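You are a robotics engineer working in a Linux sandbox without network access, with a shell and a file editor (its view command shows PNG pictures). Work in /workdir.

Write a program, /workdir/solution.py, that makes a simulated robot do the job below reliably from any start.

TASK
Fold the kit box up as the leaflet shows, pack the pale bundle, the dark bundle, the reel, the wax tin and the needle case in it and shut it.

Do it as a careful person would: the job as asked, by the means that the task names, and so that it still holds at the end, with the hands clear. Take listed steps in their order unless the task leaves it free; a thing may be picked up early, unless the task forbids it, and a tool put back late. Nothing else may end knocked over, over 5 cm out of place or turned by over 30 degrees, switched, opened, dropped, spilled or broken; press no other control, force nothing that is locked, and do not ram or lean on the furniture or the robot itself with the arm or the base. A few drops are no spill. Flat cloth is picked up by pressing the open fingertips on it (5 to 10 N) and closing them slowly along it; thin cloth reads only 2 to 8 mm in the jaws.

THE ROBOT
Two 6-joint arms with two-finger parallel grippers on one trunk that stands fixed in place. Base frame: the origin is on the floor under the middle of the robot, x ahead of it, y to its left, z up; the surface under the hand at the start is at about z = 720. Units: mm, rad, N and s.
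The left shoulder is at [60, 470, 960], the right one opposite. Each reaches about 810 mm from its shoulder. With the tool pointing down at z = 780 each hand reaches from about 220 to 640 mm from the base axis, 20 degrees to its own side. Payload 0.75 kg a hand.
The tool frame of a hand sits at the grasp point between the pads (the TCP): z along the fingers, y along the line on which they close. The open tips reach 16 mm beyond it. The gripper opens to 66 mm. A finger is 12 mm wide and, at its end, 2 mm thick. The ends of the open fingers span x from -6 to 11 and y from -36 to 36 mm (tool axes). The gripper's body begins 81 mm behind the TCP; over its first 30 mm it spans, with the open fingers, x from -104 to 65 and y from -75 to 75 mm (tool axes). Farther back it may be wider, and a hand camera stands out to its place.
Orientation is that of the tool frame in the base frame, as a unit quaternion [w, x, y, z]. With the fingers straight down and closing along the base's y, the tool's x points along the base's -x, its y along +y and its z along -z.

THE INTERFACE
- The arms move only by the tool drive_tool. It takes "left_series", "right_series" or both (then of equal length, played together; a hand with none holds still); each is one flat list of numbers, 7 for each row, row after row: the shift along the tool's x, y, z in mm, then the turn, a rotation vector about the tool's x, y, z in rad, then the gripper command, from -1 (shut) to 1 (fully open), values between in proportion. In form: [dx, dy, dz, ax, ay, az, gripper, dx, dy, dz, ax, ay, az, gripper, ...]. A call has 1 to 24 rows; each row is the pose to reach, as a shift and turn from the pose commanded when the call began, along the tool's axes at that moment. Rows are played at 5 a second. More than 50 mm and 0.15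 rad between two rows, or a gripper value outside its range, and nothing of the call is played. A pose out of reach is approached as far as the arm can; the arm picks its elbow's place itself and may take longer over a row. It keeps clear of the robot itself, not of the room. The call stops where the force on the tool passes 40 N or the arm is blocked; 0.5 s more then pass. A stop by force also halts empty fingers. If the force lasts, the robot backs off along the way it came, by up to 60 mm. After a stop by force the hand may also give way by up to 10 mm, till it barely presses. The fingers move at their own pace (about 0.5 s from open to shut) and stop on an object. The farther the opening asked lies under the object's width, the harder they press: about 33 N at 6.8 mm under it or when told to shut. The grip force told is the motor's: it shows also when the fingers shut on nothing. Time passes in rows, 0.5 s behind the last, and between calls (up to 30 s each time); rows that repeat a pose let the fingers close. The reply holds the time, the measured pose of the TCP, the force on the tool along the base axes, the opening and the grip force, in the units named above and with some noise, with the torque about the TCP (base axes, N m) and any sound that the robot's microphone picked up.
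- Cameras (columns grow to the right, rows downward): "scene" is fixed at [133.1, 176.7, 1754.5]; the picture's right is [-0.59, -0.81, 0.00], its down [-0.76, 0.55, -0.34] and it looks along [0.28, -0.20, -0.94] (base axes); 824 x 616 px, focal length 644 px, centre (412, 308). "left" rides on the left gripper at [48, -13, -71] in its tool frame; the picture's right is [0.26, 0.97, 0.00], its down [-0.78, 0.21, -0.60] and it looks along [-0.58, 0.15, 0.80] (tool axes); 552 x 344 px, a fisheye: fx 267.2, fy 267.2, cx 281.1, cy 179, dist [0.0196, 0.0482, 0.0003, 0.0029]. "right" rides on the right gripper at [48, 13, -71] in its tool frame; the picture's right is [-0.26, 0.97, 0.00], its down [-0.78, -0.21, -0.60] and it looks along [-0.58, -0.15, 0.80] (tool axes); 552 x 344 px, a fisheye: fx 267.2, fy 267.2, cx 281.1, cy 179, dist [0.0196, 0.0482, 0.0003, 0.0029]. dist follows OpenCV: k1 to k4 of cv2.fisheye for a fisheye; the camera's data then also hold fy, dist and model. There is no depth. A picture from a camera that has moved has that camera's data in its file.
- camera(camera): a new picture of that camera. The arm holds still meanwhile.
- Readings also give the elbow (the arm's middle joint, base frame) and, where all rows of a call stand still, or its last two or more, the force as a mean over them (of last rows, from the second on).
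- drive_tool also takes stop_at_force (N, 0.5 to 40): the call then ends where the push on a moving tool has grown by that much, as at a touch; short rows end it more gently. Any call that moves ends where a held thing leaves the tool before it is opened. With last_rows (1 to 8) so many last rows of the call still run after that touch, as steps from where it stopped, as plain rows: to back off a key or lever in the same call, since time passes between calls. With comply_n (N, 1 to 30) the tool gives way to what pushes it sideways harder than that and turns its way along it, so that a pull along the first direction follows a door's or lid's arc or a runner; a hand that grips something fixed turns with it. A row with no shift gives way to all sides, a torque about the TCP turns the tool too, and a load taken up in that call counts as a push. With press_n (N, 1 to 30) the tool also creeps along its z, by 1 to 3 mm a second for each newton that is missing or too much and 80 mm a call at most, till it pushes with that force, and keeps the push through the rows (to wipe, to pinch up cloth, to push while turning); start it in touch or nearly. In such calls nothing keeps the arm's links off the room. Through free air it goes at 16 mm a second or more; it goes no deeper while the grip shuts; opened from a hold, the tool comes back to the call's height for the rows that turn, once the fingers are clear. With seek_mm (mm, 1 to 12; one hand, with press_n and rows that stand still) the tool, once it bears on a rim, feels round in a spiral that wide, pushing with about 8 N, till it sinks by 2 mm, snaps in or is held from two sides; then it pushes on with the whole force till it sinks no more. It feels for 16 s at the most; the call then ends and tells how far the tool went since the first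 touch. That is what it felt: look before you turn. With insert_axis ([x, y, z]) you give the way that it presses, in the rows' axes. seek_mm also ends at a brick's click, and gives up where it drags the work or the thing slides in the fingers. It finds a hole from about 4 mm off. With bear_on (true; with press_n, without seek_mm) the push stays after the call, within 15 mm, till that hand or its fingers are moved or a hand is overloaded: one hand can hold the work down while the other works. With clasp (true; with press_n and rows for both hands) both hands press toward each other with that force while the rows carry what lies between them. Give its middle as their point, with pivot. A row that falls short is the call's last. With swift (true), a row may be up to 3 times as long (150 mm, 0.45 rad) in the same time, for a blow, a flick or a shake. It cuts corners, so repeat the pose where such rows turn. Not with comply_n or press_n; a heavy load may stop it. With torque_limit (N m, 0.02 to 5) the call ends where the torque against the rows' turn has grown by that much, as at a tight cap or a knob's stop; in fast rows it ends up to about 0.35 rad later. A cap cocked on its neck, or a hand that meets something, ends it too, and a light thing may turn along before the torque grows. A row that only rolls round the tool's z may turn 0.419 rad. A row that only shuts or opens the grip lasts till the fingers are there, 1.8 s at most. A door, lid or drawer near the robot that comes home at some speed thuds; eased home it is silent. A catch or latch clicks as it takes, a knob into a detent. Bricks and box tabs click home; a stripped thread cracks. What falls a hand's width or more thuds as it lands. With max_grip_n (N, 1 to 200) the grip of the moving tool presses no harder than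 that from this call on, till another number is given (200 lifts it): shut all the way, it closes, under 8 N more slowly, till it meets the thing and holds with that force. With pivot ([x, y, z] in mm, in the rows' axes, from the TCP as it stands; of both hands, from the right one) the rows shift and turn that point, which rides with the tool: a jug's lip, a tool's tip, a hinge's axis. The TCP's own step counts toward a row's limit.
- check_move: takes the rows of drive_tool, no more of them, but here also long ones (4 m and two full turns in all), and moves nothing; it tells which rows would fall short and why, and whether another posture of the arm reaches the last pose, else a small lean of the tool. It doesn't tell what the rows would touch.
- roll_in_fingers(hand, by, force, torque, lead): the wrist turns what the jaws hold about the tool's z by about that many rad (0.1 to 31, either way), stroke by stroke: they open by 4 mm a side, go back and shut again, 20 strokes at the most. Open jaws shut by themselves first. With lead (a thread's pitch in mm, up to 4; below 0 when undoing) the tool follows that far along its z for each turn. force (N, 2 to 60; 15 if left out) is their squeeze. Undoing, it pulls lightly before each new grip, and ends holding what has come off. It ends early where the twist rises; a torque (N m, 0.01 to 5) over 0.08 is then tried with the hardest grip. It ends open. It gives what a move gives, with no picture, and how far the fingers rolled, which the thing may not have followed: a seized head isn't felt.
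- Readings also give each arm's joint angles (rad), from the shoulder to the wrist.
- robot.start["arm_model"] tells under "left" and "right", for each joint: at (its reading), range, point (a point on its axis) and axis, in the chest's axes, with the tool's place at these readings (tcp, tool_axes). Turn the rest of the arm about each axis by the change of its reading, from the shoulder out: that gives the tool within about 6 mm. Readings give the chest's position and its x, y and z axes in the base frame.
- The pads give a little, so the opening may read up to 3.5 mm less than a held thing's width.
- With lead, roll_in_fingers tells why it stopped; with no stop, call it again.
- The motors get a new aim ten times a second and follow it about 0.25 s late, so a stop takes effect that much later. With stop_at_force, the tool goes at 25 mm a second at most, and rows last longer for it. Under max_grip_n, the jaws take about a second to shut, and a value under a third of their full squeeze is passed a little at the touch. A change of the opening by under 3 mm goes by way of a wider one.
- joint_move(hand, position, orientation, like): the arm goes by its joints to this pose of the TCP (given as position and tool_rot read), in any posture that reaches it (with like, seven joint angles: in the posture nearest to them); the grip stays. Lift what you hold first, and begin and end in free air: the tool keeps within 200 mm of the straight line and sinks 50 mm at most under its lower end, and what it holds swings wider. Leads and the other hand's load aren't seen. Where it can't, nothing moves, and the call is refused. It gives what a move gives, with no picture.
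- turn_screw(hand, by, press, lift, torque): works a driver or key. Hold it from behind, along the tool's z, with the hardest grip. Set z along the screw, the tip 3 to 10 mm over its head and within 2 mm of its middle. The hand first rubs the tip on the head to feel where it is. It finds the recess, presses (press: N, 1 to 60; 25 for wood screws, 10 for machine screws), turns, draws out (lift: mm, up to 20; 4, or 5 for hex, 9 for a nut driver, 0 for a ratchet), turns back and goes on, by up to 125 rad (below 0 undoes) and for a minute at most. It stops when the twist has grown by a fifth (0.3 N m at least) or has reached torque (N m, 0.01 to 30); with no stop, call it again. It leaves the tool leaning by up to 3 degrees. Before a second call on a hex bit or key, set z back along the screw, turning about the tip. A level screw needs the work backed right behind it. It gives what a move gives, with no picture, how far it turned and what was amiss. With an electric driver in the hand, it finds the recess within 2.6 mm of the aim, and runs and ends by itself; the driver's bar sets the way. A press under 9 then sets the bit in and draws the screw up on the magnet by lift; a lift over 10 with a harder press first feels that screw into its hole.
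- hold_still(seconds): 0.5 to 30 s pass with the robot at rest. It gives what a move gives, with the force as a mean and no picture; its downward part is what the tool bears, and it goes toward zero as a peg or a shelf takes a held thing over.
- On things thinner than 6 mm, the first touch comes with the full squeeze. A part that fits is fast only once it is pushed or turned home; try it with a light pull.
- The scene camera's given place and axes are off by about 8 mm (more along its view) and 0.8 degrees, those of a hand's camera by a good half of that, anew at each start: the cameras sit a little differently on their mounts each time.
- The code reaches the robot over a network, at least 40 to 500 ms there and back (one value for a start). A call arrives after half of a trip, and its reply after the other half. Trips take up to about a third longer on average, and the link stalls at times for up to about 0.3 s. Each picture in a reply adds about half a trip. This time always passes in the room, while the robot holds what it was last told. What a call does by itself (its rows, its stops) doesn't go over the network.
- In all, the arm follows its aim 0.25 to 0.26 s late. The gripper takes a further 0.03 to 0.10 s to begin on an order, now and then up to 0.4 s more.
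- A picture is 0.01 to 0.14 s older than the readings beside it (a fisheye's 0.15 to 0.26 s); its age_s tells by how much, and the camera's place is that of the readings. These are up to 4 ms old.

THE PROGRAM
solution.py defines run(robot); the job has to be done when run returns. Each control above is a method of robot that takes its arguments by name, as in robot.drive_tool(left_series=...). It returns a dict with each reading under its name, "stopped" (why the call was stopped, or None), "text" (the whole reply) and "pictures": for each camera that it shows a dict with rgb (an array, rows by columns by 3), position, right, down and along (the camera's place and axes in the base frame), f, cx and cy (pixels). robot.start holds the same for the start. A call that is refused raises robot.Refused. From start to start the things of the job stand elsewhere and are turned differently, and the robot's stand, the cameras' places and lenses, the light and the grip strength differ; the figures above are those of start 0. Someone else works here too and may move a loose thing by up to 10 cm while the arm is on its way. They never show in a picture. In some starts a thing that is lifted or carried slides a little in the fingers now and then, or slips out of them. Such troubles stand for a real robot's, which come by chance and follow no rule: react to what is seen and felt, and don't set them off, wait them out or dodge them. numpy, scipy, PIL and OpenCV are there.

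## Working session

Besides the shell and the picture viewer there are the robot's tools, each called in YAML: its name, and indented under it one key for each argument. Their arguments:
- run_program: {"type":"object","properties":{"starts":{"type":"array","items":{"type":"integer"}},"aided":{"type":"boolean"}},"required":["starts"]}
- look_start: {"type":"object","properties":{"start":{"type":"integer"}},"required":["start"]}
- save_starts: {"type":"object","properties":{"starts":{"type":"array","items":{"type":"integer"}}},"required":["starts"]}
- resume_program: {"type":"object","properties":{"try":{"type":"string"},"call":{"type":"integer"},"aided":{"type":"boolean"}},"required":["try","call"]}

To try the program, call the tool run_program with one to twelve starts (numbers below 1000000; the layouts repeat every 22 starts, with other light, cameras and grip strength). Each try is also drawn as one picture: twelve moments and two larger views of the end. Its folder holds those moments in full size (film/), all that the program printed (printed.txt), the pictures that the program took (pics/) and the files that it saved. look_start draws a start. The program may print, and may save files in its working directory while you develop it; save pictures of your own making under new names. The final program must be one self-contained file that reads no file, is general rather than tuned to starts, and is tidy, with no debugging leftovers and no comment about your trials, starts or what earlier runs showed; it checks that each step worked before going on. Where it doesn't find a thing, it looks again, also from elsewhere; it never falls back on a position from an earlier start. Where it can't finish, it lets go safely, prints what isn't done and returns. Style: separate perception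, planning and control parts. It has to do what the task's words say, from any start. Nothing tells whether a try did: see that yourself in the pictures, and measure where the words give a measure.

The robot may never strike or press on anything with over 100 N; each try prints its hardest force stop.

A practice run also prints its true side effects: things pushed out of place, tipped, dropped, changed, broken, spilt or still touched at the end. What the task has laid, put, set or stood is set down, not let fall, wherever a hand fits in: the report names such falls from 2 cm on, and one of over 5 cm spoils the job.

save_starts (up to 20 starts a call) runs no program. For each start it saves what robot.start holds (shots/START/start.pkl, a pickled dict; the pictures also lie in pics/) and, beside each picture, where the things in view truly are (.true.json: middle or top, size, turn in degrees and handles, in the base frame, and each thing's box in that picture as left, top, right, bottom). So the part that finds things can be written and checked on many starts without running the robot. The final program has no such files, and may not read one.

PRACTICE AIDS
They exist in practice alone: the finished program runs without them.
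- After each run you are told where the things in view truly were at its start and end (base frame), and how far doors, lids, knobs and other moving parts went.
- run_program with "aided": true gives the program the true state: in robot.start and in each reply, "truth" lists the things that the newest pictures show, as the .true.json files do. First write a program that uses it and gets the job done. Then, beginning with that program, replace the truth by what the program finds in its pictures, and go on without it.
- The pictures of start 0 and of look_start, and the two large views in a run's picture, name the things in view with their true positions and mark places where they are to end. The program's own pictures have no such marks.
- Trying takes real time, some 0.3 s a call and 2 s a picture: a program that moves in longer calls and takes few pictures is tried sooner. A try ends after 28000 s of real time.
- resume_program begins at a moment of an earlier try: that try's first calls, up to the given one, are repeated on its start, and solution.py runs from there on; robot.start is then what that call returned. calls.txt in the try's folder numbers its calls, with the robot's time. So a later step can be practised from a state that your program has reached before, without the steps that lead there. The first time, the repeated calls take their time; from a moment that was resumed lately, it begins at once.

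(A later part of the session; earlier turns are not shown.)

```bash
cd /workdir; wc -l src/*; cat src/10_geometry.py src/20_card.py src/25_things.py
```

```text
   122 src/10_geometry.py
   169 src/20_card.py
    65 src/25_things.py
   155 src/30_arm.py
   223 src/40_vision.py
    71 src/45_find.py
   144 src/60_plan.py
   219 src/65_strokes.py
   122 src/67_carry.py
   213 src/70_control.py
   102 src/75_eyes.py
   264 src/80_fold.py
    68 src/85_pack.py
   106 src/90_job.py
  2043 total
"""Fold the kit box as its leaflet shows, pack the five things and shut it.

Units are mm, N and degrees unless a name says otherwise; joint angles are in rad.
Poses are 4 x 4 matrices.
"""
import copy
import itertools
from collections import Counter, namedtuple

import cv2
import numpy as np
from scipy.spatial.transform import Rotation


# ======================================================================================
# Geometry
# ======================================================================================

TABLE = 720.0
HANDS = ("left", "right")
EX, EY, EZ = np.eye(3)


class Setback(Exception):
    """A step went otherwise than planned; it may be tried again."""


class Trouble(Exception):
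    """A step did not work and cannot be put right."""


def other(hand):
    return HANDS[hand == "left"]


def vec(*values):
    return np.array(values, float)


def unit(v):
    v = np.asarray(v, float)
    return v / (np.linalg.norm(v, axis=-1, keepdims=True) + 1e-12)


def sind(degrees):
    return np.sin(np.radians(degrees))


def cosd(degrees):
    return np.cos(np.radians(degrees))


def wrap(degrees, period=360.0):
    return (degrees + period / 2) % period - period / 2


def spin(rotation_vector):
    return cv2.Rodrigues(np.asarray(rotation_vector, float))[0]


def turn(axis, degrees):
    return spin(unit(axis) * np.radians(degrees))


def rotation_vector(rotation):
    return Rotation.from_matrix(rotation).as_rotvec()


def pose(rotation=np.eye(3), position=(0, 0, 0)):
    result = np.eye(4)
    result[:3, :3], result[:3, 3] = rotation, position
    return result


def turn_about(point, axis, degrees):
    rotation = turn(axis, degrees)
    return pose(rotation, point - rotation @ point)


def shifted(transform, shift):
    return pose(position=shift) @ transform


def raised(transform, height):
    return shifted(transform, height * EZ)


def backed(tool, distance):
    return shifted(tool, -distance * tool[:3, 2])


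def part_of(step, share):
    return pose(spin(rotation_vector(step[:3, :3]) * share), step[:3, 3] * share)


def nudge(six):
    """Pose of a shift (first three numbers) and a turn in degrees (last three)."""
    return pose(spin(np.radians(six[3:])), six[:3])


def carry(transform, points):
    return np.asarray(points, float) @ transform[:3, :3].T + transform[:3, 3]


def inverse(transform):
    return np.linalg.inv(transform)


def twists(transform):
    """Motions (columns: speed at the origin, turn) of a frame per mm along and per degree about its axes."""
    axes, origin = transform[:3, :3], transform[:3, 3]
    turns = np.radians(axes)
    return np.block([[axes, np.cross(origin, turns.T).T], [np.zeros((3, 3)), turns]])


def on_table(place):
    """Pose of something that lies on the table at (x, y, yaw)."""
    return pose(turn(EZ, place[2]), (place[0], place[1], TABLE))


def place_change(start, end):
    return np.r_[end[:2] - start[:2], wrap(end[2] - start[2])]
# ======================================================================================
# The card: its panels as they lie flat (x across, y toward the lid, origin under the floor's middle)
# ======================================================================================

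THICK = 2.5
SIDE_X, SIDE_END, WALL_Y, WALL = 81.5, 83.2, 86.6, 51.2
RIDGE, INNER = 6.9, 49.0
LID_X, LID, WING, FLAP = 77.0, 162.8, 43.5, 42.0
LID_Y = WALL_Y + WALL
SIGNS = (-1, 1)

Panel = namedtuple("Panel", "parent hinge outward outline")


def _panels():
    def whole(half):
        return half + [(-x, y) for x, y in reversed(half)]

    top, inner, tip = -LID_Y, -LID_Y - RIDGE, LID_Y + LID
    panels = {
        "floor": (None, (0, 0), (0, 1), whole([(SIDE_X, -WALL_Y), (SIDE_X, WALL_Y)])),
        "front": ("floor", (0, -WALL_Y), (0, -1), whole([(83.5, top), (83.5, -WALL_Y)])),
        "ridge": ("front", (0, top), (0, -1), whole([(79.3, inner), (79.3, top)])),
        "inner": ("ridge", (0, inner), (0, -1), whole([(76, inner - INNER), (79.3, inner)])),
        "back": ("floor", (0, WALL_Y), (0, 1), whole([(SIDE_X, WALL_Y), (SIDE_X, LID_Y)])),
        "lid": ("back", (0, LID_Y), (0, 1), whole([(LID_X, LID_Y), (LID_X, tip)])),
        "flap": ("lid", (0, tip), (0, 1), whole([(73, tip), (60.3, tip + FLAP)])),
    }
    for s in SIGNS:
        pairs = {
            "side": ("floor", (SIDE_X, 0), (1, 0),
                     [(SIDE_X, -SIDE_END), (133, -SIDE_END), (133, SIDE_END), (SIDE_X, SIDE_END)]),
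            "front ear": (("side", s), (108, -SIDE_END), (0, -1),
                          [(85, -142.5), (120.3, -142.5), (131.5, -123), (131.5, -SIDE_END), (85, -SIDE_END)]),
            "back ear": (("side", s), (108, SIDE_END), (0, 1),
                         [(85, SIDE_END), (131.5, SIDE_END), (131.5, 121), (120, 141), (85, 141)]),
            "wing": ("lid", (LID_X, 220), (1, 0),
                     [(LID_X, 143), (91, 149), (104, 163), (120.5, 190), (120.5, 275), (LID_X, 292.5)]),
            "tab": ("inner", (45, inner - INNER), (0, -1),
                    [(30, -196.4), (59, -196.4), (61, inner - INNER), (28, inner - INNER)]),
        }
        for name, (parent, hinge, outward, outline) in pairs.items():
            panels[name, s] = (parent, (s * hinge[0], hinge[1]), (s * outward[0], outward[1]),
                               [(s * x, y) for x, y in outline[::s]])
    return {name: Panel(parent, vec(*hinge, THICK / 2), vec(*outward, 0), np.array(outline, float))
            for name, (parent, hinge, outward, outline) in panels.items()}


PANELS = _panels()
SIDES, WINGS = ([(name, s) for s in SIGNS] for name in ("side", "wing"))
EARS = list(itertools.product(("front ear", "back ear"), SIGNS))
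FRONT, BACK = ["front", "ridge", "inner"], ["back", "lid"]


def _rim(panel, step=5.0):
    """Points along a panel's outline, with the outward direction at each."""
    points, normals = [], []
    for a, b in zip(panel.outline, np.roll(panel.outline, -1, axis=0)):
        length = np.linalg.norm(b - a)
        if length > 12:
            along = (b - a) / length
            for distance in np.linspace(3, length - 3, int(length / step)):
                points.append((*(a + along * distance), THICK / 2))
                normals.append((along[1], -along[0], 0))
    return np.array(points), np.array(normals)


RIMS = {name: _rim(panel) for name, panel in PANELS.items()}


class Box:
    """Where the card lies (x, y, yaw) and how far each panel is folded."""

    def __init__(self, place, folds=()):
        self.place = np.array(place, float)
        self.folds = dict.fromkeys(PANELS, 0.0)
        self.folds.update(folds)

    def folded(self, folds):
        return Box(self.place, {**self.folds, **folds})

    def frames(self):
        """Each panel's transform from flat card coordinates to the room."""
        frames = {None: on_table(self.place)}
        for name, panel in PANELS.items():
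            frames[name] = frames[panel.parent] @ turn_about(panel.hinge, np.cross(panel.outward, EZ), self.folds[name])
        del frames[None]
        return frames

    def first_hit(self, eye, points, frames=None):
        """Distance from the eye to the card along the ray through each point; inf where it misses."""
        nearest = np.full(len(points), np.inf)
        rays = unit(points - eye)
        for name, frame in (frames or self.frames()).items():
            start, local = carry(inverse(frame), eye), rays @ frame[:3, :3]
            distance = (THICK / 2 - start[2]) / np.where(abs(local[:, 2]) < 1e-6, 1e-6, local[:, 2])
            spot = start[:2] + local[:, :2] * distance[:, None]
            outline = PANELS[name].outline
            edges, offsets = np.roll(outline, -1, axis=0) - outline, spot[:, None] - outline
            inside = (edges[:, 0] * offsets[..., 1] >= edges[:, 1] * offsets[..., 0]).all(1) & (distance > 0)
            nearest = np.where(inside, np.minimum(nearest, distance), nearest)
        return nearest

    def distance(self, points, names=PANELS):
        """Distance of each point from these panels."""
        nearest, frames = np.full(len(points), np.inf), self.frames()
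        for name in names:
            local, outline = carry(inverse(frames[name]), points), PANELS[name].outline
            edges, offsets = np.roll(outline, -1, axis=0) - outline, local[:, None, :2] - outline
            inside = (edges[:, 0] * offsets[..., 1] >= edges[:, 1] * offsets[..., 0]).all(1)
            shares = np.clip((offsets * edges).sum(2) / (edges * edges).sum(1), 0, 1)
            beside = np.where(inside, 0, np.linalg.norm(offsets - shares[..., None] * edges, axis=2).min(1))
            nearest = np.minimum(nearest, np.hypot(beside, local[:, 2] - THICK / 2) - THICK / 2)
        return nearest

    def standing(self):
        return [name for name, frame in self.frames().items() if frame[2, 2] < cosd(20)]

    def latched(self):
        return min(self.folds[name] for name in FRONT) > 72

    def edge(self, chain, folds=(), back=0.0):
        """A point `back` mm from the middle of the free edge of a chain of panels, if they had these folds."""
        y = back - LID_Y - RIDGE - INNER if chain == FRONT else LID_Y + LID + THICK / 2 - back
        return carry(self.folded(dict(zip(chain, folds))).frames()[chain[-1]], vec(0, y, 0))

    def local(self, points):
        return carry(inverse(on_table(self.place)), points)

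    def point(self, x, y, z=0.0):
        return carry(on_table(self.place), vec(x, y, z))

    def way(self, x, y, z=0.0):
        return turn(EZ, self.place[2]) @ vec(x, y, z)


class Crease:
    """A panel's hinge. Angles count from `out`, where the panel points when flat, toward `up`."""

    YIELD, KEPT, STRENGTH = 11.0, 0.6, 0.7

    def __init__(self, box, name):
        panel = PANELS[name]
        frame = box.frames()[panel.parent]
        self.origin, self.out, self.up = carry(frame, panel.hinge), frame[:3, :3] @ panel.outward, frame[:3, 2]
        self.name, self.along, self.rest = name, np.cross(self.out, self.up), box.folds[name]
        self.length = np.ptp(panel.outline @ np.cross(panel.outward, EZ)[:2])
        self.reach = ((panel.outline - panel.hinge[:2]) @ panel.outward[:2]).max()

    def ray(self, angle):
        return cosd(angle) * self.out + sind(angle) * self.up

    def at(self, angle, radius):
        return self.origin + radius * self.ray(angle)

    def moment(self, angle):
        """N mm that it takes to hold the panel at this angle."""
        farthest = max(angle, self.overfold_for(max(self.rest, 0)))
        share = (angle - self.rest_after(farthest)) / (farthest - self.rest_after(farthest))
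        return self.STRENGTH * self.length * (1 + 0.004 * farthest) * max(0.0, share)

    @classmethod
    def rest_after(cls, angle):
        """Where a panel springs back to from this angle."""
        return cls.KEPT * max(0.0, angle - cls.YIELD)

    @classmethod
    def overfold_for(cls, rest):
        return rest / cls.KEPT + cls.YIELD
# ======================================================================================
# The things to pack, and the leaflet
# ======================================================================================

Kind = namedtuple("Kind", "length width height slot")
KINDS = {
    "pale bundle": Kind(51, 25, 25, (42, 42)),
    "dark bundle": Kind(51, 25, 25, (-42, 42)),
    "reel": Kind(48, 48, 24, (33, -25)),
    "wax tin": Kind(46, 46, 21, (-33, -25)),
    "needle case": Kind(75, 22, 18, (0, 31)),
}


class Thing:
    """A thing that lies at (x, y, yaw), `base` over the table; its length runs along its own x."""

    def __init__(self, name, place, base=0.0):
        self.name, self.kind, self.place, self.base = name, KINDS[name], np.array(place, float), base
        self.round = self.kind.length == self.kind.width

    def frame(self):
        return raised(on_table(self.place), self.base)

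    def rim(self, step=6.0):
        """Points round its foot, in its own frame, with the outward direction at each."""
        length, width = self.kind.length / 2, self.kind.width / 2
        if self.round:
            angles = np.linspace(0, 360, int(2 * np.pi * width / step), endpoint=False)
            normals = np.c_[cosd(angles), sind(angles), 0 * angles]
            return width * normals, normals
        rows = [(normal * depth + np.cross(EZ, normal) * along, normal)
                for normal, depth, half in ((EX, length, width), (-EX, length, width), (EY, width, length), (-EY, width, length))
                for along in np.linspace(2 - half, half - 2, 1 + int(2 * half / step))]
        return tuple(np.array(column) for column in zip(*rows))

    def footprint(self):
        return carry(self.frame(), self.rim()[0])

    def beside(self, points):
        """How far each point lies outside the thing, seen from above; negative inside."""
        local = abs(carry(inverse(self.frame()), points)[..., :2])
        if self.round:
            return np.linalg.norm(local, axis=-1) - self.kind.width / 2
        over = local - (self.kind.length / 2, self.kind.width / 2)
        return np.linalg.norm(np.maximum(over, 0), axis=-1) + np.minimum(over.max(-1), 0)

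    def distance(self, points):
        above = np.maximum(points[:, 2] - TABLE - self.base - self.kind.height, 0)
        return np.hypot(np.maximum(self.beside(points), 0), above)


class Leaflet:
    """A board that leans back from a line on the table."""

    LEAN, HEIGHT = 18.0, 300.0

    def __init__(self, right, left):
        along = unit(vec(*(left - right), 0))
        self.width = np.linalg.norm(left - right)
        self.frame = pose(np.c_[np.cross(along, EZ), along, EZ] @ turn(EY, self.LEAN), (*right, TABLE))

    def distance(self, points):
        x, y, z = carry(inverse(self.frame), points).T
        return np.linalg.norm(np.maximum([-x, abs(y - self.width / 2) - self.width / 2, z - self.HEIGHT], 0), axis=0)
```

```bash
cd /workdir; cat src/30_arm.py src/60_plan.py
```

```text
# ======================================================================================
# The arms: kinematics, and how the true arm differs from its readings
# ======================================================================================

TIP = vec(3.5, 0.0, 16.0)
OPEN, FINGER_BALLS = 66.0, 36
USED_JOINTS = [0, 1, 3, 4, 5, 6]


def reported_pose(reply, hand):
    w, x, y, z = reply[hand + "_tool_rot"]
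    return pose(Rotation.from_quat([x, y, z, w]).as_matrix(), reply[hand + "_position"])


def aim(direction, closing, point, at=TIP):
    """Tool pose with the fingers along `direction`, closing along `closing`, and the tool's point `at` on `point`."""
    z = unit(direction)
    y = unit(closing - z * (z @ closing))
    axes = np.stack([np.cross(y, z), y, z], axis=1)
    return pose(axes, point - axes @ at)


def camera_pose(picture):
    axes = np.stack([picture["right"], picture["down"], picture["along"]], axis=1)
    return pose(Rotation.from_matrix(axes).as_matrix(), picture["position"])


def hand_balls(side):
    """Balls (x, y, z, radius) that cover the shut hand, and how each moves along y per mm of opening."""
    balls = []
    for s in SIGNS:
        for depth, count in ((2, 3), (7, 3), (14, 3), (24, 3), (37, 2), (54, 2), (76, 2)):
            radius = 1.5 + 0.165 * depth
            balls += [(x, s * (0.09 * depth + radius - 0.5), 16 - depth, radius, s / 2)
                      for x in np.linspace(radius - 1.25 - 0.36 * min(depth, 60), 8.25 + 0.2 * depth - radius, count)]
    balls += [(x, y, -96, 16, 0) for x in (-10, 10) for y in np.linspace(-64, 64, 7)]
    balls += [(0, 0, z, 31, 0) for z in (-125, -150, -175, -200)]
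    balls += [(x, y, z, 17, 0) for x, z in ((-90, -108), (-72, -118), (-97, -122), (-45, -125)) for y in (-11, 11)]
    balls += [(54, -13 * side, -78, 13, 0), (36, -13 * side, -92, 12, 0)]
    return np.array(balls)[:, :4], np.array(balls)[:, 4:] * (0, 1, 0, 0)


class Arm:
    """Joints: heading, lean of the upper arm from upright, bend of the elbow, and the wrist's roll, pitch and spin.

    `errors` holds the joints' zero errors (degrees), then a nudge of the shoulder and one of the camera's mount.
    """

    SPREAD = vec(1, 1, 1, 2.5, 2.5, 3, 6, 6, 5, 0.4, 0.4, 0.4, 4, 4, 4, 0.5, 0.5, 0.5)
    TOOL_AXES = pose(np.array([[0, 0, 1], [0, 1, 0], [-1, 0, 0]]))
    LOW = vec(-3.0, -1.55, 0.25, -2.95, 0.2, -2.95)
    HIGH = vec(3.0, 1.36, 2.8, 2.95, 2.1, 2.95)
    MASSES = ((1, (0, 0, 208), 0.79), (2, (105, 0, 0), 0.32), (3, (-48, 0, 0), 0.41), (4, (47, 0, 0), 0.115),
              (5, (90, 0, 15), 0.7))

    def __init__(self, hand, start):
        model = start["arm_model"][hand]
        points = np.array(model["point"])[USED_JOINTS]
        self.side = 1 if hand == "left" else -1
        self.shoulder = points[1] + start["chest position"]
        self.upper, self.fore, self.hand = (np.linalg.norm(a - b) for a, b in (
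            (points[2], points[1]), (points[4], points[2]), (points[4], model["tcp"])))
        self.mount = inverse(reported_pose(start, hand)) @ camera_pose(start["pictures"][hand])
        self.errors = np.zeros(18)
        self.balls, self.spread = hand_balls(self.side)

    def links(self, q):
        """Frames at the six joints and at the tool, as the robot believes them."""
        steps = ((EZ, q[0], self.shoulder), (EY, q[1], 0 * EX), (EY, q[2] - np.pi / 2, self.upper * EZ),
                 (EX, q[3], self.fore * EX), (EY, q[4], 0 * EX), (EX, q[5], 0 * EX))
        frames = list(itertools.accumulate((pose(spin(axis * angle), shift) for axis, angle, shift in steps), np.matmul))
        return frames + [frames[-1] @ pose(position=self.hand * EX) @ self.TOOL_AXES]

    @staticmethod
    def joint_axes(frames):
        return np.array([frame[:3, k] for frame, k in zip(frames, (2, 1, 1, 0, 1, 0))])

    def solve(self, tool, near=None):
        """Joint angles for a believed tool pose; the wrist's pitch is positive unless `near` is closer to its twin."""
        wrist = tool[:3, 3] - self.hand * tool[:3, 2] - self.shoulder
        span = np.linalg.norm(wrist)
        lift, bend = np.arccos(np.clip([
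            (self.upper ** 2 + span ** 2 - self.fore ** 2) / (2 * self.upper * span),
            (span ** 2 - self.upper ** 2 - self.fore ** 2) / (2 * self.upper * self.fore)], -1, 1))
        heading, lean = np.arctan2(wrist[1], wrist[0]), np.arccos(wrist[2] / span) - lift
        m = (spin(EZ * heading) @ spin(EY * (lean + bend - np.pi / 2))).T @ tool[:3, :3] @ self.TOOL_AXES[:3, :3].T
        q = vec(heading, lean, bend, np.arctan2(m[1, 0], -m[2, 0]), np.arccos(np.clip(m[0, 0], -1, 1)),
                np.arctan2(m[0, 1], m[0, 2]))
        if near is None:
            return q
        twins = np.array([q, q * [1, 1, 1, 1, -1, 1] + [0, 0, 0, np.pi, 0, np.pi]])
        twins = near + wrap(twins - near, 2 * np.pi)
        return twins[np.argmin(abs(twins - near).sum(1))]

    def seat(self):
        return pose(position=self.shoulder) @ nudge(self.errors[6:12]) @ pose(position=-self.shoulder)

    def true_links(self, q):
        seat = self.seat()
        return [seat @ frame for frame in self.links(q + np.radians(self.errors[:6]))]

    def true_tool(self, q):
        return self.true_links(q)[-1]

    def true_mount(self):
        return pose(position=self.errors[12:15]) @ self.mount @ nudge(np.r_[0, 0, 0, self.errors[15:]])

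    def joints_for(self, tool, near=None):
        """The readings at which the true tool has this pose."""
        zero = np.radians(self.errors[:6])
        return self.solve(inverse(self.seat()) @ tool, None if near is None else near + zero) - zero

    def margin(self, q):
        """How far (rad) the nearest joint is from the end of its comfortable range."""
        return min((q - self.LOW).min(), (self.HIGH - q).min())

    def body(self, q, opening):
        """Balls (x, y, z, radius) that cover the hand and the forearm."""
        frames, balls = self.true_links(q), self.balls + opening * self.spread
        forearm = np.linspace(frames[4][:3, 3], frames[2][:3, 3], 9)[1:]
        return np.r_[np.c_[carry(frames[-1], balls[:, :3]), balls[:, 3]], np.c_[forearm, np.full(8, 32)]]

    def torques(self, frames, point, force):
        """Joint torques (N m) of a force at a point of the hand."""
        levers = point - np.array([frame[:3, 3] for frame in frames[:6]])
        return (np.cross(levers, force) * self.joint_axes(frames)).sum(1) / 1000

    def weight(self, frames):
        """Joint torques of the arm's own weight."""
        total = np.zeros(6)
        for link, offset, mass in self.MASSES:
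            total[:link + 1] += self.torques(frames, carry(frames[link], offset), -9.81 * mass * EZ)[:link + 1]
        return total

    def true_camera(self, reported):
        """True pose of the hand's camera from the reported one, and its motion per unit of each error."""
        frames = self.true_links(self.solve(reported @ inverse(self.mount)))
        camera = frames[-1] @ self.true_mount()
        turns = np.radians(self.joint_axes(frames))
        joints = np.r_[np.cross([frame[:3, 3] for frame in frames[:6]], turns).T, turns.T]
        seat = twists(pose(position=frames[0][:3, 3]))
        return camera, np.c_[joints, seat, twists(frames[-1])[:, :3], twists(camera)[:, 3:]]


class SceneCamera:
    SPREAD = vec(8, 8, 14, 0.8, 0.8, 0.8)

    def __init__(self):
        self.errors = np.zeros(6)

    def true_camera(self, reported):
        camera = reported @ nudge(self.errors)
        return camera, twists(camera)


# ======================================================================================
# Planning: ways through the room
# ======================================================================================

NO_PUSH = np.zeros(3)
Step = namedtuple("Step", "tool push opening pace", defaults=(NO_PUSH, None, 25.0))


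class Room:
    """What the arms have to keep clear of. The fingers may touch the card, save for the `spared` panels."""

    def __init__(self):
        self.box, self.things, self.spared = None, {}, ()
        self.leaflet = Leaflet(vec(585, -600), vec(585, 600))

    def clearance(self, balls):
        x, _, z, radius = balls.T
        gaps = [z - TABLE - 25, np.hypot(np.maximum(x - 175, 0), np.maximum(z - 840, 0)), self.leaflet.distance(balls[:, :3])]
        if self.box:
            gaps.append(self.box.distance(balls[:, :3]))
        return np.min(gaps, axis=0) - radius

    def finger_clearance(self, balls):
        points = balls[:, :3]
        gaps = [self.box.distance(points, self.spared), self.leaflet.distance(points)]
        return np.min(gaps + [thing.distance(points) for thing in self.things.values()], axis=0) - balls[:, 3]

    def sparing(self, panels, but=None):
        """This room with these panels spared, and without the thing named `but`."""
        room = copy.copy(self)
        room.spared, room.things = list(panels), {name: thing for name, thing in self.things.items() if name != but}
        return room


def gap_between(balls, others):
    gaps = np.linalg.norm(balls[:, None, :3] - others[:, :3], axis=2) - others[:, 3]
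    return gaps.min(1) - balls[:, 3]


def resting_posture(arm):
    return arm.joints_for(aim(-EZ, EY, vec(330, 380 * arm.side, 930)))


def plan_route(arm, start, end, opening, room, others, enough=22.0):
    """Postures that lead from `start` to `end`, over and round what is in the way."""
    def clearance(postures):
        balls = np.concatenate([arm.body(q, opening) for q in postures])
        return min(room.clearance(balls).min(), gap_between(balls, others).min())

    def lifted(q, lift):
        return q - vec(0, lift, 0, 0, 0, 0)

    rest, lifts = resting_posture(arm), (0.1, 0.2, 0.35)
    routes = ([[end]] + [[lifted((start + end) / 2, lift), end] for lift in lifts]
              + [[lifted(start, lift), lifted(end, lift), end] for lift in lifts]
              + [[rest, end]] + [[lifted(start, lift), rest, lifted(end, lift), end] for lift in lifts])
    wanted, gaps = min(enough, clearance([start, end]) - 1), []
    for route in routes:
        gaps.append(clearance(np.concatenate([np.linspace(a, b, 2 + int(abs(a - b).max() / 0.12))
                                              for a, b in zip([start] + route, route)])))
        if gaps[-1] >= wanted:
            break
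    return routes[int(np.argmax(gaps))]


def calibration_postures(arm, box, start, count=13):
    """Varied postures that show the flat card to a hand's camera, ordered into a short tour from `start`."""
    random, card = np.random.default_rng(0), on_table(box.place)
    postures = []
    for _ in range(6000):
        tip = carry(card, random.uniform((-120, -190, 60), (120, 300, 170)))
        tilt = turn(EX, random.uniform(-40, 40)) @ turn(EY, random.uniform(-40, 40)) @ turn(EZ, random.uniform(-180, 180))
        tool = aim(-tilt[:, 2], tilt[:, 1], tip)
        eye, ray = carry(tool, arm.mount[:3, 3]), tool[:3, :3] @ vec(-0.35, 0, 0.93)
        spot = carry(inverse(card), eye + ray * (TABLE - eye[2]) / ray[2])
        body = carry(tool, vec(0, 0, -110))
        if (280 < tip[0] < 540 and 270 < body[0] < 500 and arm.side * body[1] > -150
                and ray[2] < -0.5 and abs(spot[0]) < 90 and -130 < spot[1] < 260):
            q = arm.joints_for(tool)
            if arm.margin(q) > 0.2 and abs(q[3]) < 1.5 and abs(q[5]) < 2.6:
                postures.append(q)
        if len(postures) == 12 * count:
            break
    postures = np.array(postures)
    scaled = postures / postures.std(0)
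    chosen = [int(np.argmin(abs(postures - start).sum(1)))]
    while len(chosen) < count:
        chosen.append(int(np.linalg.norm(scaled[:, None] - scaled[chosen], axis=2).min(1).argmax()))
    tour = [chosen.pop(0)]
    while chosen:
        tour.append(chosen.pop(int(abs(postures[chosen] - postures[tour[-1]]).max(1).argmin())))
    return postures[tour]


def in_sight(arm, tool, points):
    """Which points the hand's camera shows past the open fingers."""
    camera, fingers = tool @ arm.true_mount(), (arm.balls + OPEN * arm.spread)[:FINGER_BALLS]
    rays, balls = unit(carry(inverse(camera), points)), carry(inverse(arm.true_mount()), fingers[:, :3])
    sideways, downward = (unit(rays[:, :2]) * np.degrees(np.arccos(rays[:, 2:]))).T
    hidden = (np.linalg.norm(np.cross(rays[:, None], balls), axis=2) < fingers[:, 3] + 2).any(1)
    return (abs(sideways) < 54) & (abs(downward + 1.5) < 32) & ~hidden & (rays @ camera[2, :3] < -0.55)


def viewing_posture(arm, room, eyes, target, points):
    """The posture, with the camera at one of the `eyes` and turned toward `target`, that shows most of the points."""
    best = (-np.inf, None, None)
    for eye, roll, pitch in itertools.product(eyes, range(0, 360, 30), (5, 20)):
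        axes = aim(target - eye, EY, eye)[:3, :3] @ turn(EZ, roll) @ turn(EX, -pitch)
        tool = pose(axes, eye) @ inverse(arm.true_mount())
        q = arm.joints_for(tool)
        score = min(150 * arm.margin(q), 30) - 3 * abs(q[3]) - 2 * abs(q[5])
        if score + 100 > best[0] and arm.margin(q) > 0.05:
            seen = in_sight(arm, tool, points)
            score += 100 * seen.mean()
            if score > best[0]:
                score -= 3 * max(0.0, 40 - room.clearance(arm.body(q, OPEN)).min())
                best = max(best, (score, q, seen), key=lambda entry: entry[0])
    if best[1] is None:
        raise Setback("no posture shows the place")
    return best[1:]


def survey_posture(arm, room, front):
    """A posture that shows the card's front part or its lid's part."""
    box, frames = room.box, room.box.frames()
    names = (["floor"] + FRONT + SIDES + EARS) if front else (["floor", "flap"] + BACK + WINGS + EARS[2:])
    points = np.concatenate([carry(frames[name], RIMS[name][0][::5]) for name in names])
    target = (points.min(0) + points.max(0)) / 2
    near = box.local(target)[1] + (-1 if front else 1) * vec(20, 80)
    eyes = [box.point(x, y, z) for x in (-45, 0, 45) for y in near for z in (270, 320)]
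    return viewing_posture(arm, room, eyes, target, points)[0]


def search_postures(arm, room, count, random):
    """Postures that between them show the table on the arm's side."""
    points = table_grid((250, 770), (100, 580), 40).reshape(-1, 3) * (1, arm.side, 1)
    for _ in range(count):
        target = points[random.permutation(len(points))[:30]].mean(0)
        eyes = [vec(np.clip(target[0] + x, 330, 560), target[1] + y, TABLE + 310) for x in (-70, 0) for y in (-50, 50)]
        posture, seen = viewing_posture(arm, room, eyes, target, points)
        yield posture
        points = points[~seen]
        if len(points) < 4:
            return
```

```bash
cd /workdir; cat src/65_strokes.py src/67_carry.py
```

```text
# ======================================================================================
# Planning: the hands' poses and strokes on the card
# ======================================================================================

TIP_HALF, PAD_SLOPE = 4.75, 5.0
Style = namedtuple("Style", "lean flip")
STYLES = [Style(lean, flip) for lean in range(-40, 41, 5) for flip in SIGNS]


def finger_pose(style, direction, closing, point, offset=0.0):
    """Tool pose with the fingers along `direction`, but leaning about `closing` and turned round as the style says.

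    The fingertips' foremost corners lie on a line through `point`, which is `offset` from their middle along `closing`.
    """
    fingers = turn(closing, style.lean) @ direction
    corner = TIP_HALF * np.sign(style.lean) * np.cross(fingers, closing)
    return aim(fingers, style.flip * closing, point - offset * closing - corner)


def stroke_body(arm, steps):
    return np.concatenate([arm.body(arm.joints_for(step.tool), step.opening or 0.0) for step in steps])


def comfort(arm, steps, room, others=None):
    """How well a stroke suits an arm: about the least room (mm) that its joints and its body have left."""
    steps = [steps[0]._replace(tool=raised(steps[0].tool, 60))] + steps[:-1:1 + len(steps) // 4] + steps[-1:]
    postures = np.array([arm.joints_for(step.tool) for step in steps])
    joints = 150 * min(arm.margin(q) for q in postures) - 100 * (abs(np.diff(postures, axis=0)).max() > 2)
    if joints < -20:
        return joints - 100
    bodies = np.array([arm.body(q, step.opening or 0.0) for q, step in zip(postures, steps)])
    rooms = [joints, room.clearance(bodies[:, FINGER_BALLS:].reshape(-1, 4)).min() + 10]
    rooms.append(2 * room.finger_clearance(bodies[:, :FINGER_BALLS].reshape(-1, 4)).min())
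    if others is not None:
        rooms.append(gap_between(bodies.reshape(-1, 4), others).min() - 30)
    return -10 * np.log(np.exp(-np.array(rooms + [60]) / 10).sum()) - abs(postures[:, 5]).max()


def easiest(arm, room, plan, styles=STYLES, others=None):
    """The style in which the stroke `plan(style)` suits the arm best."""
    return max(styles, key=lambda style: comfort(arm, plan(style), room, others))


def easiest_step(arm, room, steps, others=None):
    return easiest(arm, room, lambda step: [step], steps, others)


def pressing_poses(arm, point):
    """Poses in which the shut fingers stand on a point."""
    ahead, poses = np.degrees(np.arctan2(*(point - arm.shoulder)[1::-1])), []
    for heading, lean, twist in itertools.product((-45, -20, 0, 25), (10, 22, 34, 44), range(-135, 136, 45)):
        axes = turn(EZ, ahead + arm.side * heading) @ turn(EY, -lean) @ turn(EZ, twist)
        tool = aim(-axes[:, 2], axes[:, 1], point)
        poses.append(raised(tool, TIP_HALF * abs(tool[2, 0]) + 2 * abs(tool[2, 1])))
    return [Step(tool, opening=0.0) for tool in poses]


CLAMPED = 88.0


def clamping_poses(wall, foot):
    """Poses in which the jaws take a wall between them, with their tips on the floor at its foot."""
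    return [Step(finger_pose(style, -wall.ray(CLAMPED), wall.ray(CLAMPED - 90), foot), opening=50.0) for style in STYLES]


FORK_TILT, PRELOAD, LIFT = 6.0, 11.0, 42.0


def fork_step(style, crease, point, push=NO_PUSH, opening=OPEN, pace=7):
    """The open hand, tilted outward a little, with the tip of its outer pad on `point`."""
    tool = finger_pose(style, -crease.ray(90 - FORK_TILT), crease.ray(-FORK_TILT), point, opening / 2)
    return Step(tool, push, opening, pace)


def hook_step(style, crease, edge, gap, height, push=NO_PUSH):
    """The outer pad stands `gap` outside a panel's edge, its tip `height` over the table."""
    return fork_step(style, crease, vec(*edge[:2], TABLE + height) + gap * crease.out, push, pace=4)


def lift_steps(style, crease, preload):
    """The outer pad carries a panel's edge up by friction."""
    return [fork_step(style, crease, crease.at(angle, crease.reach) - THICK / 2 * crease.ray(angle + 90),
                      crease.moment(angle) / crease.reach * crease.ray(angle + 90)
                      - preload * (1 - angle / 100) * crease.ray(angle)) for angle in np.linspace(0, LIFT, 5)[1:]]


def sweep_step(style, crease, angle):
    """The outer pad holds the panel at this angle: first by its edge, later by its face."""
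    overlap = crease.reach * np.interp(angle, (20, 70, 120, 150), (0.22, 0.29, 0.29, 0.22))
    pad, face = 90 - FORK_TILT - PAD_SLOPE, crease.ray(angle + 90)
    point = crease.at(angle, crease.reach) - overlap * crease.ray(max(angle, pad)) - THICK / 2 * face
    point[2] = max(point[2], TABLE + 2)
    lever = crease.reach - (overlap if angle > pad else 0)
    push = crease.moment(angle) / lever * face - np.interp(angle, (40, 80), (4, 2)) * crease.ray(angle)
    return fork_step(style, crease, point, push, np.interp(angle, (45, 115), (OPEN, 26)))


def ear_steps(style, box, name, overfold):
    """The inner finger takes an ear round its crease; then the jaws squeeze it against the side wall."""
    crease, radius = Crease(box, name), 36.0
    inward, side = unit(crease.up * (1, 1, 0)), Crease(box, PANELS[name].parent)
    hinge = crease.origin + side.ray(side.rest) * 2

    def step(along, inside, push=NO_PUSH, opening=None):
        opening = np.clip(inside + 24, 8, OPEN) if opening is None else opening
        point = hinge + along * crease.out + inside * inward
        return Step(finger_pose(style, -EZ, inward, point, opening / 2), push, opening, 8)

    def round_to(angle, force):
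        way = cosd(angle) * inward - sind(angle) * crease.out
        return step(radius * cosd(angle), radius * sind(angle), force * way)

    first = crease.rest - 38
    circle = [round_to(angle, crease.moment(angle + 10) / radius) for angle in np.linspace(first, 135, 9)]
    gap = 45 * np.tan(np.radians(180 - overfold)) + 1.5
    squeeze = [step(-radius, gap + 8, opening=gap + 16), step(-radius, gap, opening=gap), step(-radius, gap, opening=gap)]
    return circle, squeeze, [round_to(angle, 0) for angle in (135, 110, 85, 60)]


def front_lift_steps(style, box):
    """The outer pad carries the front's free edge up by friction."""
    crease, rows = Crease(box, "front"), ((4, 3, 1), (9, 6, 3), (15, 10, 5), (23, 14, 7), (38, 19, 9))
    return [fork_step(style, crease, edge, preload * unit(crease.origin - edge) + 1.5 * EZ)
            for edge, preload in zip((box.edge(FRONT, folds) for folds in rows), (11, 10, 8, 6, 4))]


def front_rise_steps(style, box):
    """The outer pad pushes the front along till its wall stands."""
    crease, rows = Crease(box, "front"), ((22, 12, 5), (40, 17, 7), (58, 20, 8), (74, 24, 9), (86, 30, 11))
    return [fork_step(style, crease, box.edge(FRONT, folds) - 16 * crease.ray(max(sum(folds), 79)),
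                      -2 * crease.out, OPEN if folds[0] < 50 else 30.0, 14)
            for folds in rows if folds[0] > crease.rest + 5]


def flap_steps(style, box):
    """The jaws take the flap, which leans outward, and lift the lid by it."""
    def step(back, lid, direction, radius=20, opening=0.0):
        flap, angle = Crease(box.folded({"back": back, "lid": lid}), "flap"), direction - back - lid
        tool = finger_pose(style, -flap.ray(angle), flap.ray(angle - 90), flap.at(angle, radius))
        return Step(tool, min(0.03 * back, 1) * EZ, opening, 12)

    first = box.folds["back"], box.folds["lid"], max(sum(box.folds[name] for name in ("back", "lid", "flap")), 58)
    table = ((5, 2, 74), (12, 8, 85), (22, 12, 95), (34, 14, 103), (46, 15, 108), (55, 15, 110), (63, 15, 111))
    return [step(*first, 55, 34.0), step(*first, 20, 34.0), step(*first)] + [step(*row) for row in table if row[0] > first[0]]


ROLL_PIVOT = vec(1.8 - WALL_Y, WALL + THICK / 2)


def round_ridge(radius, angle):
    """Place (y, z) at this distance from the top of the upright front wall, `angle` from upright toward the inside."""
    return ROLL_PIVOT + radius * vec(sind(angle), cosd(angle))


def roll_step(style, box, place, tilt, push, sink):
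    """The open hand with its inner fingertip at a place (y, z) in the box."""
    axes, inward = turn(box.way(1, 0), tilt), box.way(0, 1)
    tool = finger_pose(style, -axes @ EZ, axes @ inward, box.point(0, *place), OPEN / 2)
    return Step(tool, push * inward - sink * EZ, OPEN, 7)


def roll_up_steps(style, box):
    """The inner finger stands the front wall up and leans the inner wall over; sliding toward the ridge spares the ears."""
    start = box.local(box.edge(FRONT, back=14))[1:] - (20, 0)
    rows = ((47, -35, 1, 0), (45, 8, 1, 0), (42, 43, 0, 1), (39.5, 66, 0, 2))
    return [roll_step(style, box, start, 18, 0, 0)] + [
        roll_step(style, box, round_ridge(radius, angle), 18, push, sink) for radius, angle, push, sink in rows]


def roll_down_steps(style, box, radius):
    """The finger takes the inner wall past the ears and goes down along it to its edge."""
    rows = ((round_ridge(radius - 3, 83), 18, 0, 3), (round_ridge(radius - 4.5, 100), 16, 0, 4),
            (round_ridge(radius - 4.5, 124), 10, -1, 4), ((-61, 22), 2, -2, 4), ((-61, 10), -4, -2, 3),
            ((-61, THICK), -4, -2, 4))
    return [roll_step(style, box, *row) for row in rows]


def roll_home_steps(style, box):
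    """The finger pushes the inner wall's edge along the floor till the tabs drop into their slots."""
    rows = ((-63, 3.5, 6), (-70, 4, 11), (-76, 4.5, 12), (-79.4, 4.5, 12), (-79.4, 4.5, 6))
    return [roll_step(style, box, (y, z), -4, -push, 0) for y, z, push in rows]


def ridge_poses(box, outward=0):
    """Poses in which the shut fingertips stand across the ridge."""
    point = box.point(0, 3.5 - WALL_Y, WALL + THICK)
    return [Step(aim(box.way(sind(lean), sind(outward), -cosd(lean) * cosd(outward)), box.way(flip, 0), point), opening=0.0)
            for lean in range(-30, 31, 10) for flip in SIGNS]


RAISING = ((20, 4), (32, 8), (46, 10), (62, 12), (76, 14), (88, 18), (90, 30), (90, 43), (90, 53))


def lid_step(style, box, folds, force=1.5):
    """The shut fingers hold the lid at these folds: from under its edge at first, later by its face."""
    (heading, twist), angle = style, sum(folds)
    lean = np.interp(angle, (20, 90, 180), (46, 40, 33))
    axes = turn(EZ, box.place[2] + heading - 90) @ turn(EY, -lean) @ turn(EZ, twist)
    contact, face = max(angle, 115 - lean), box.way(0, -sind(angle), cosd(angle))
    point = box.edge(BACK, folds) - np.interp(angle, (70, 135), (28, 80)) * box.way(0, cosd(contact), sind(contact))
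    tool = aim(-axes[:, 2], axes[:, 1], point)
    return Step(shifted(tool, -TIP_HALF * abs(tool[:3, 0] @ face) * face), force * face, 0.0, 12)


def raising_steps(style, box):
    now = vec(box.folds["back"], box.folds["lid"])
    return [lid_step(style, box, folds) for folds in [now - (5, 0)] + [row for row in RAISING if sum(row) > now.sum() + 4]]


def tucking_poses(box):
    """Poses on the ridge's inner edge in which the fingers' side slopes steeply into the box."""
    poses = []
    for side, outward in ((1, 22), (-1, 31)):
        poses += [step._replace(tool=shifted(step.tool, box.way(0, 3.8, TIP_HALF * sind(outward))))
                  for step in ridge_poses(box, outward) if side * step.tool[:3, 0] @ box.way(0, 1) > 0]
    return poses


SHUTTING_STYLES = list(itertools.product((-30, -15, 0, 15, 30), range(-180, 180, 45)))
# ======================================================================================
# Planning: where things go, and how they are carried there
# ======================================================================================

Transfer = namedtuple("Transfer", "ease hold width start change goal")
GRIP_HEIGHT, INSIDE = 8.0, 70.0


def work_places(box):
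    """Where the card has to lie for both hands to reach its walls, and where for its lid."""
    yaw = 0.0 if abs(wrap(box.place[2])) < 90 else 180.0
    return vec(400, 0, yaw), vec(390, -75 * cosd(yaw), yaw)


def spare_room(box, points):
    """How far points on the table lie outside the space that the card, and the fingers round it, will need."""
    first, second = work_places(box)
    places = [box.place, second] if box.latched() else [box.place, first, second]
    gaps = [Box(a + share * place_change(a, b), box.folds).distance(points) - 10
            for a, b in zip(places, places[1:]) for share in np.linspace(0, 1, 6)]
    gaps.append(Box(second, box.folds).distance(points, ["flap"] + WINGS) - 30)
    if not box.latched():
        gaps.append(Box(first, box.folds).distance(points, FRONT + SIDES + EARS) - 30)
    return np.min(gaps, axis=0)


def is_packed(box, thing):
    return abs(box.local(thing.footprint())[:, :2]).max() < INSIDE + 8 and box.latched()


def hand_for(thing):
    return "left" if thing.place[1] > 0 else "right"


def parking_places(arm, room, thing, is_bare):
    """The thing, turned in several ways, at near spots that are bare, out of the way and easy to reach."""
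    step = 6.0
    grid = table_grid((220, 660), sorted((80 * arm.side, 680 * arm.side)), step)
    points, patch = grid.reshape(-1, 3), table_grid((-42, 43), (-42, 43), step)
    gaps = np.minimum(spare_room(Box(room.box.place), points) + 18, room.sparing((), thing.name).finger_clearance(
        np.c_[points, np.zeros(len(points))])).reshape(grid.shape[:2])
    bare = np.pad(is_bare(grid), 1).astype(np.uint8)
    gaps = np.minimum(gaps, step * cv2.distanceTransform(bare, cv2.DIST_L2, 3)[1:-1, 1:-1] + 10).astype(np.float32)
    reach, way = (np.linalg.norm(grid[..., :2] - centre[:2], axis=2) for centre in (arm.shoulder, thing.place))
    spots = []
    for yaw in range(0, 180, 30):
        outline = (Thing(thing.name, (0, 0, yaw)).beside(patch) < step / 2).astype(np.uint8)
        rooms = np.min([cv2.erode(gaps, outline), (560 - reach) / 2, reach - 230, np.full(reach.shape, 34)], axis=0)
        best = np.unravel_index(np.argmax(rooms - 0.03 * way), rooms.shape)
        spots.append((rooms[best], (*grid[best][:2], yaw)))
    needed = max(16, max(spots)[0] - 6)
    if max(spots)[0] < needed:
        raise Setback(f"no bare spot for the {thing.name}")
    return [Thing(thing.name, vec(*place) + (0, 0, more)) for gap, place in spots if gap >= needed for more in (0, 180)]


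def packing_places(room, thing):
    """The thing at its own place in the box or, if that is taken, at the freest others."""
    box, others = room.box, room.sparing((), thing.name).things.values()

    def at(x, y, yaw):
        return Thing(thing.name, (*box.point(x, y)[:2], box.place[2] + yaw), THICK)

    def gap(candidate):
        rim = candidate.footprint()
        return min([INSIDE + 4 - abs(box.local(rim)[:, :2]).max()] + [packed.beside(rim).min() for packed in others]
                   + [candidate.beside(vec(*packed.place[:2], 0)) for packed in others])

    x, y = np.sign(cosd(box.place[2])) * vec(*thing.kind.slot)
    spots = [(x + dx, y + dy, 90) for dx, dy in ((0, 0), (4, 0), (-4, 0), (0, 4), (0, -4)) if gap(at(x + dx, y + dy, 90)) > 2]
    if not spots:
        spots = sorted(itertools.product(range(-54, 55, 6), range(-54, 55, 6), (0, 90)), key=lambda spot: -gap(at(*spot)))[:5]
    return [at(x, y, yaw + more) for x, y, yaw in spots for more in range(0, 360, 45 if thing.round else 180)]


def holding_poses(kind):
    """Tool poses, in a thing's own frame, in which the jaws can take it, with the width that they take."""
    ways = [(EY, kind.width)] + [(EX, kind.length)] * (kind.width < kind.length < OPEN - 10)
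    return [(aim(turn(closing, lean) @ -EZ, flip * closing, GRIP_HEIGHT * EZ), width)
            for closing, width in ways for lean in (-45, -35, -25, -15, 0, 15, 25, 35, 45) for flip in SIGNS]


def carried_frames(transfer, step=15.0):
    count = 2 + int((np.linalg.norm(transfer.change[:2]) + abs(transfer.change[2])) / step)
    return [raised(on_table(transfer.start.place + share * transfer.change), transfer.goal.base)
            for share in np.linspace(0, 1, count)]


def plan_transfer(arm, room, thing, goals):
    """The easiest way to take a thing and to set it down as one of the goals."""
    room, transfers = room.sparing(room.box.standing(), thing.name), []
    starts = [Thing(thing.name, (*thing.place[:2], yaw), thing.base) for yaw in range(0, 180, 20)] if thing.round else [thing]
    for hold, width in holding_poses(thing.kind):
        takes = [comfort(arm, [Step(backed(start.frame() @ hold, back), opening=min(width + 24, OPEN)) for back in (70, 0)], room)
                 for start in starts]
        if max(takes) > -15:
            puts = [comfort(arm, [Step(goal.frame() @ hold, opening=width + 5)], room) for goal in goals]
            transfers += [Transfer(-8 * np.logaddexp(-take / 8, -put / 8) - 0.1 * width, hold, width, start,
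                                   place_change(start.place, goal.place), goal)
                          for take, start in zip(takes, starts) for put, goal in zip(puts, goals)]
    best = Transfer(-np.inf, *[None] * 5)
    for transfer in sorted(transfers, key=lambda transfer: -transfer.ease)[:150]:
        if transfer.ease <= best.ease:
            break
        postures = np.array([arm.joints_for(raised(frame @ transfer.hold, 70)) for frame in carried_frames(transfer, 60)])
        ease = min(transfer.ease, *(150 * arm.margin(q) + 5 for q in postures)) - 100 * (abs(np.diff(postures, axis=0)).max() > 2)
        best = max(best, transfer._replace(ease=ease), key=lambda transfer: transfer.ease)
    return best


def carrying_steps(arm, room, transfer):
    """Carry a thing as low as clears the other things and the card."""
    frames, heights, needed = carried_frames(transfer), np.arange(36, 190, 6), []
    for frame in frames:
        load = np.c_[carry(frame, transfer.start.rim(12)[0]), np.zeros(len(transfer.start.rim(12)[0]))]
        balls = np.r_[arm.body(arm.joints_for(frame @ transfer.hold), transfer.width)[:-8], load]
        points = (balls[:, :3] + heights[:, None, None] * EZ).reshape(-1, 3)
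        gaps = (room.box.distance(points, room.box.standing()).reshape(len(heights), -1) - balls[:, 3]).min(1)
        needed.append(max([heights[0], *(heights[gaps < 8] + 6)]))
    needed = np.max([needed, needed[1:] + needed[-1:], needed[:1] + needed[:-1]], axis=0)
    needed = np.minimum(np.maximum.accumulate(needed), np.maximum.accumulate(needed[::-1])[::-1])
    return [Step(raised(frame @ transfer.hold, height), pace=20) for frame, height in zip(frames, needed)]
```

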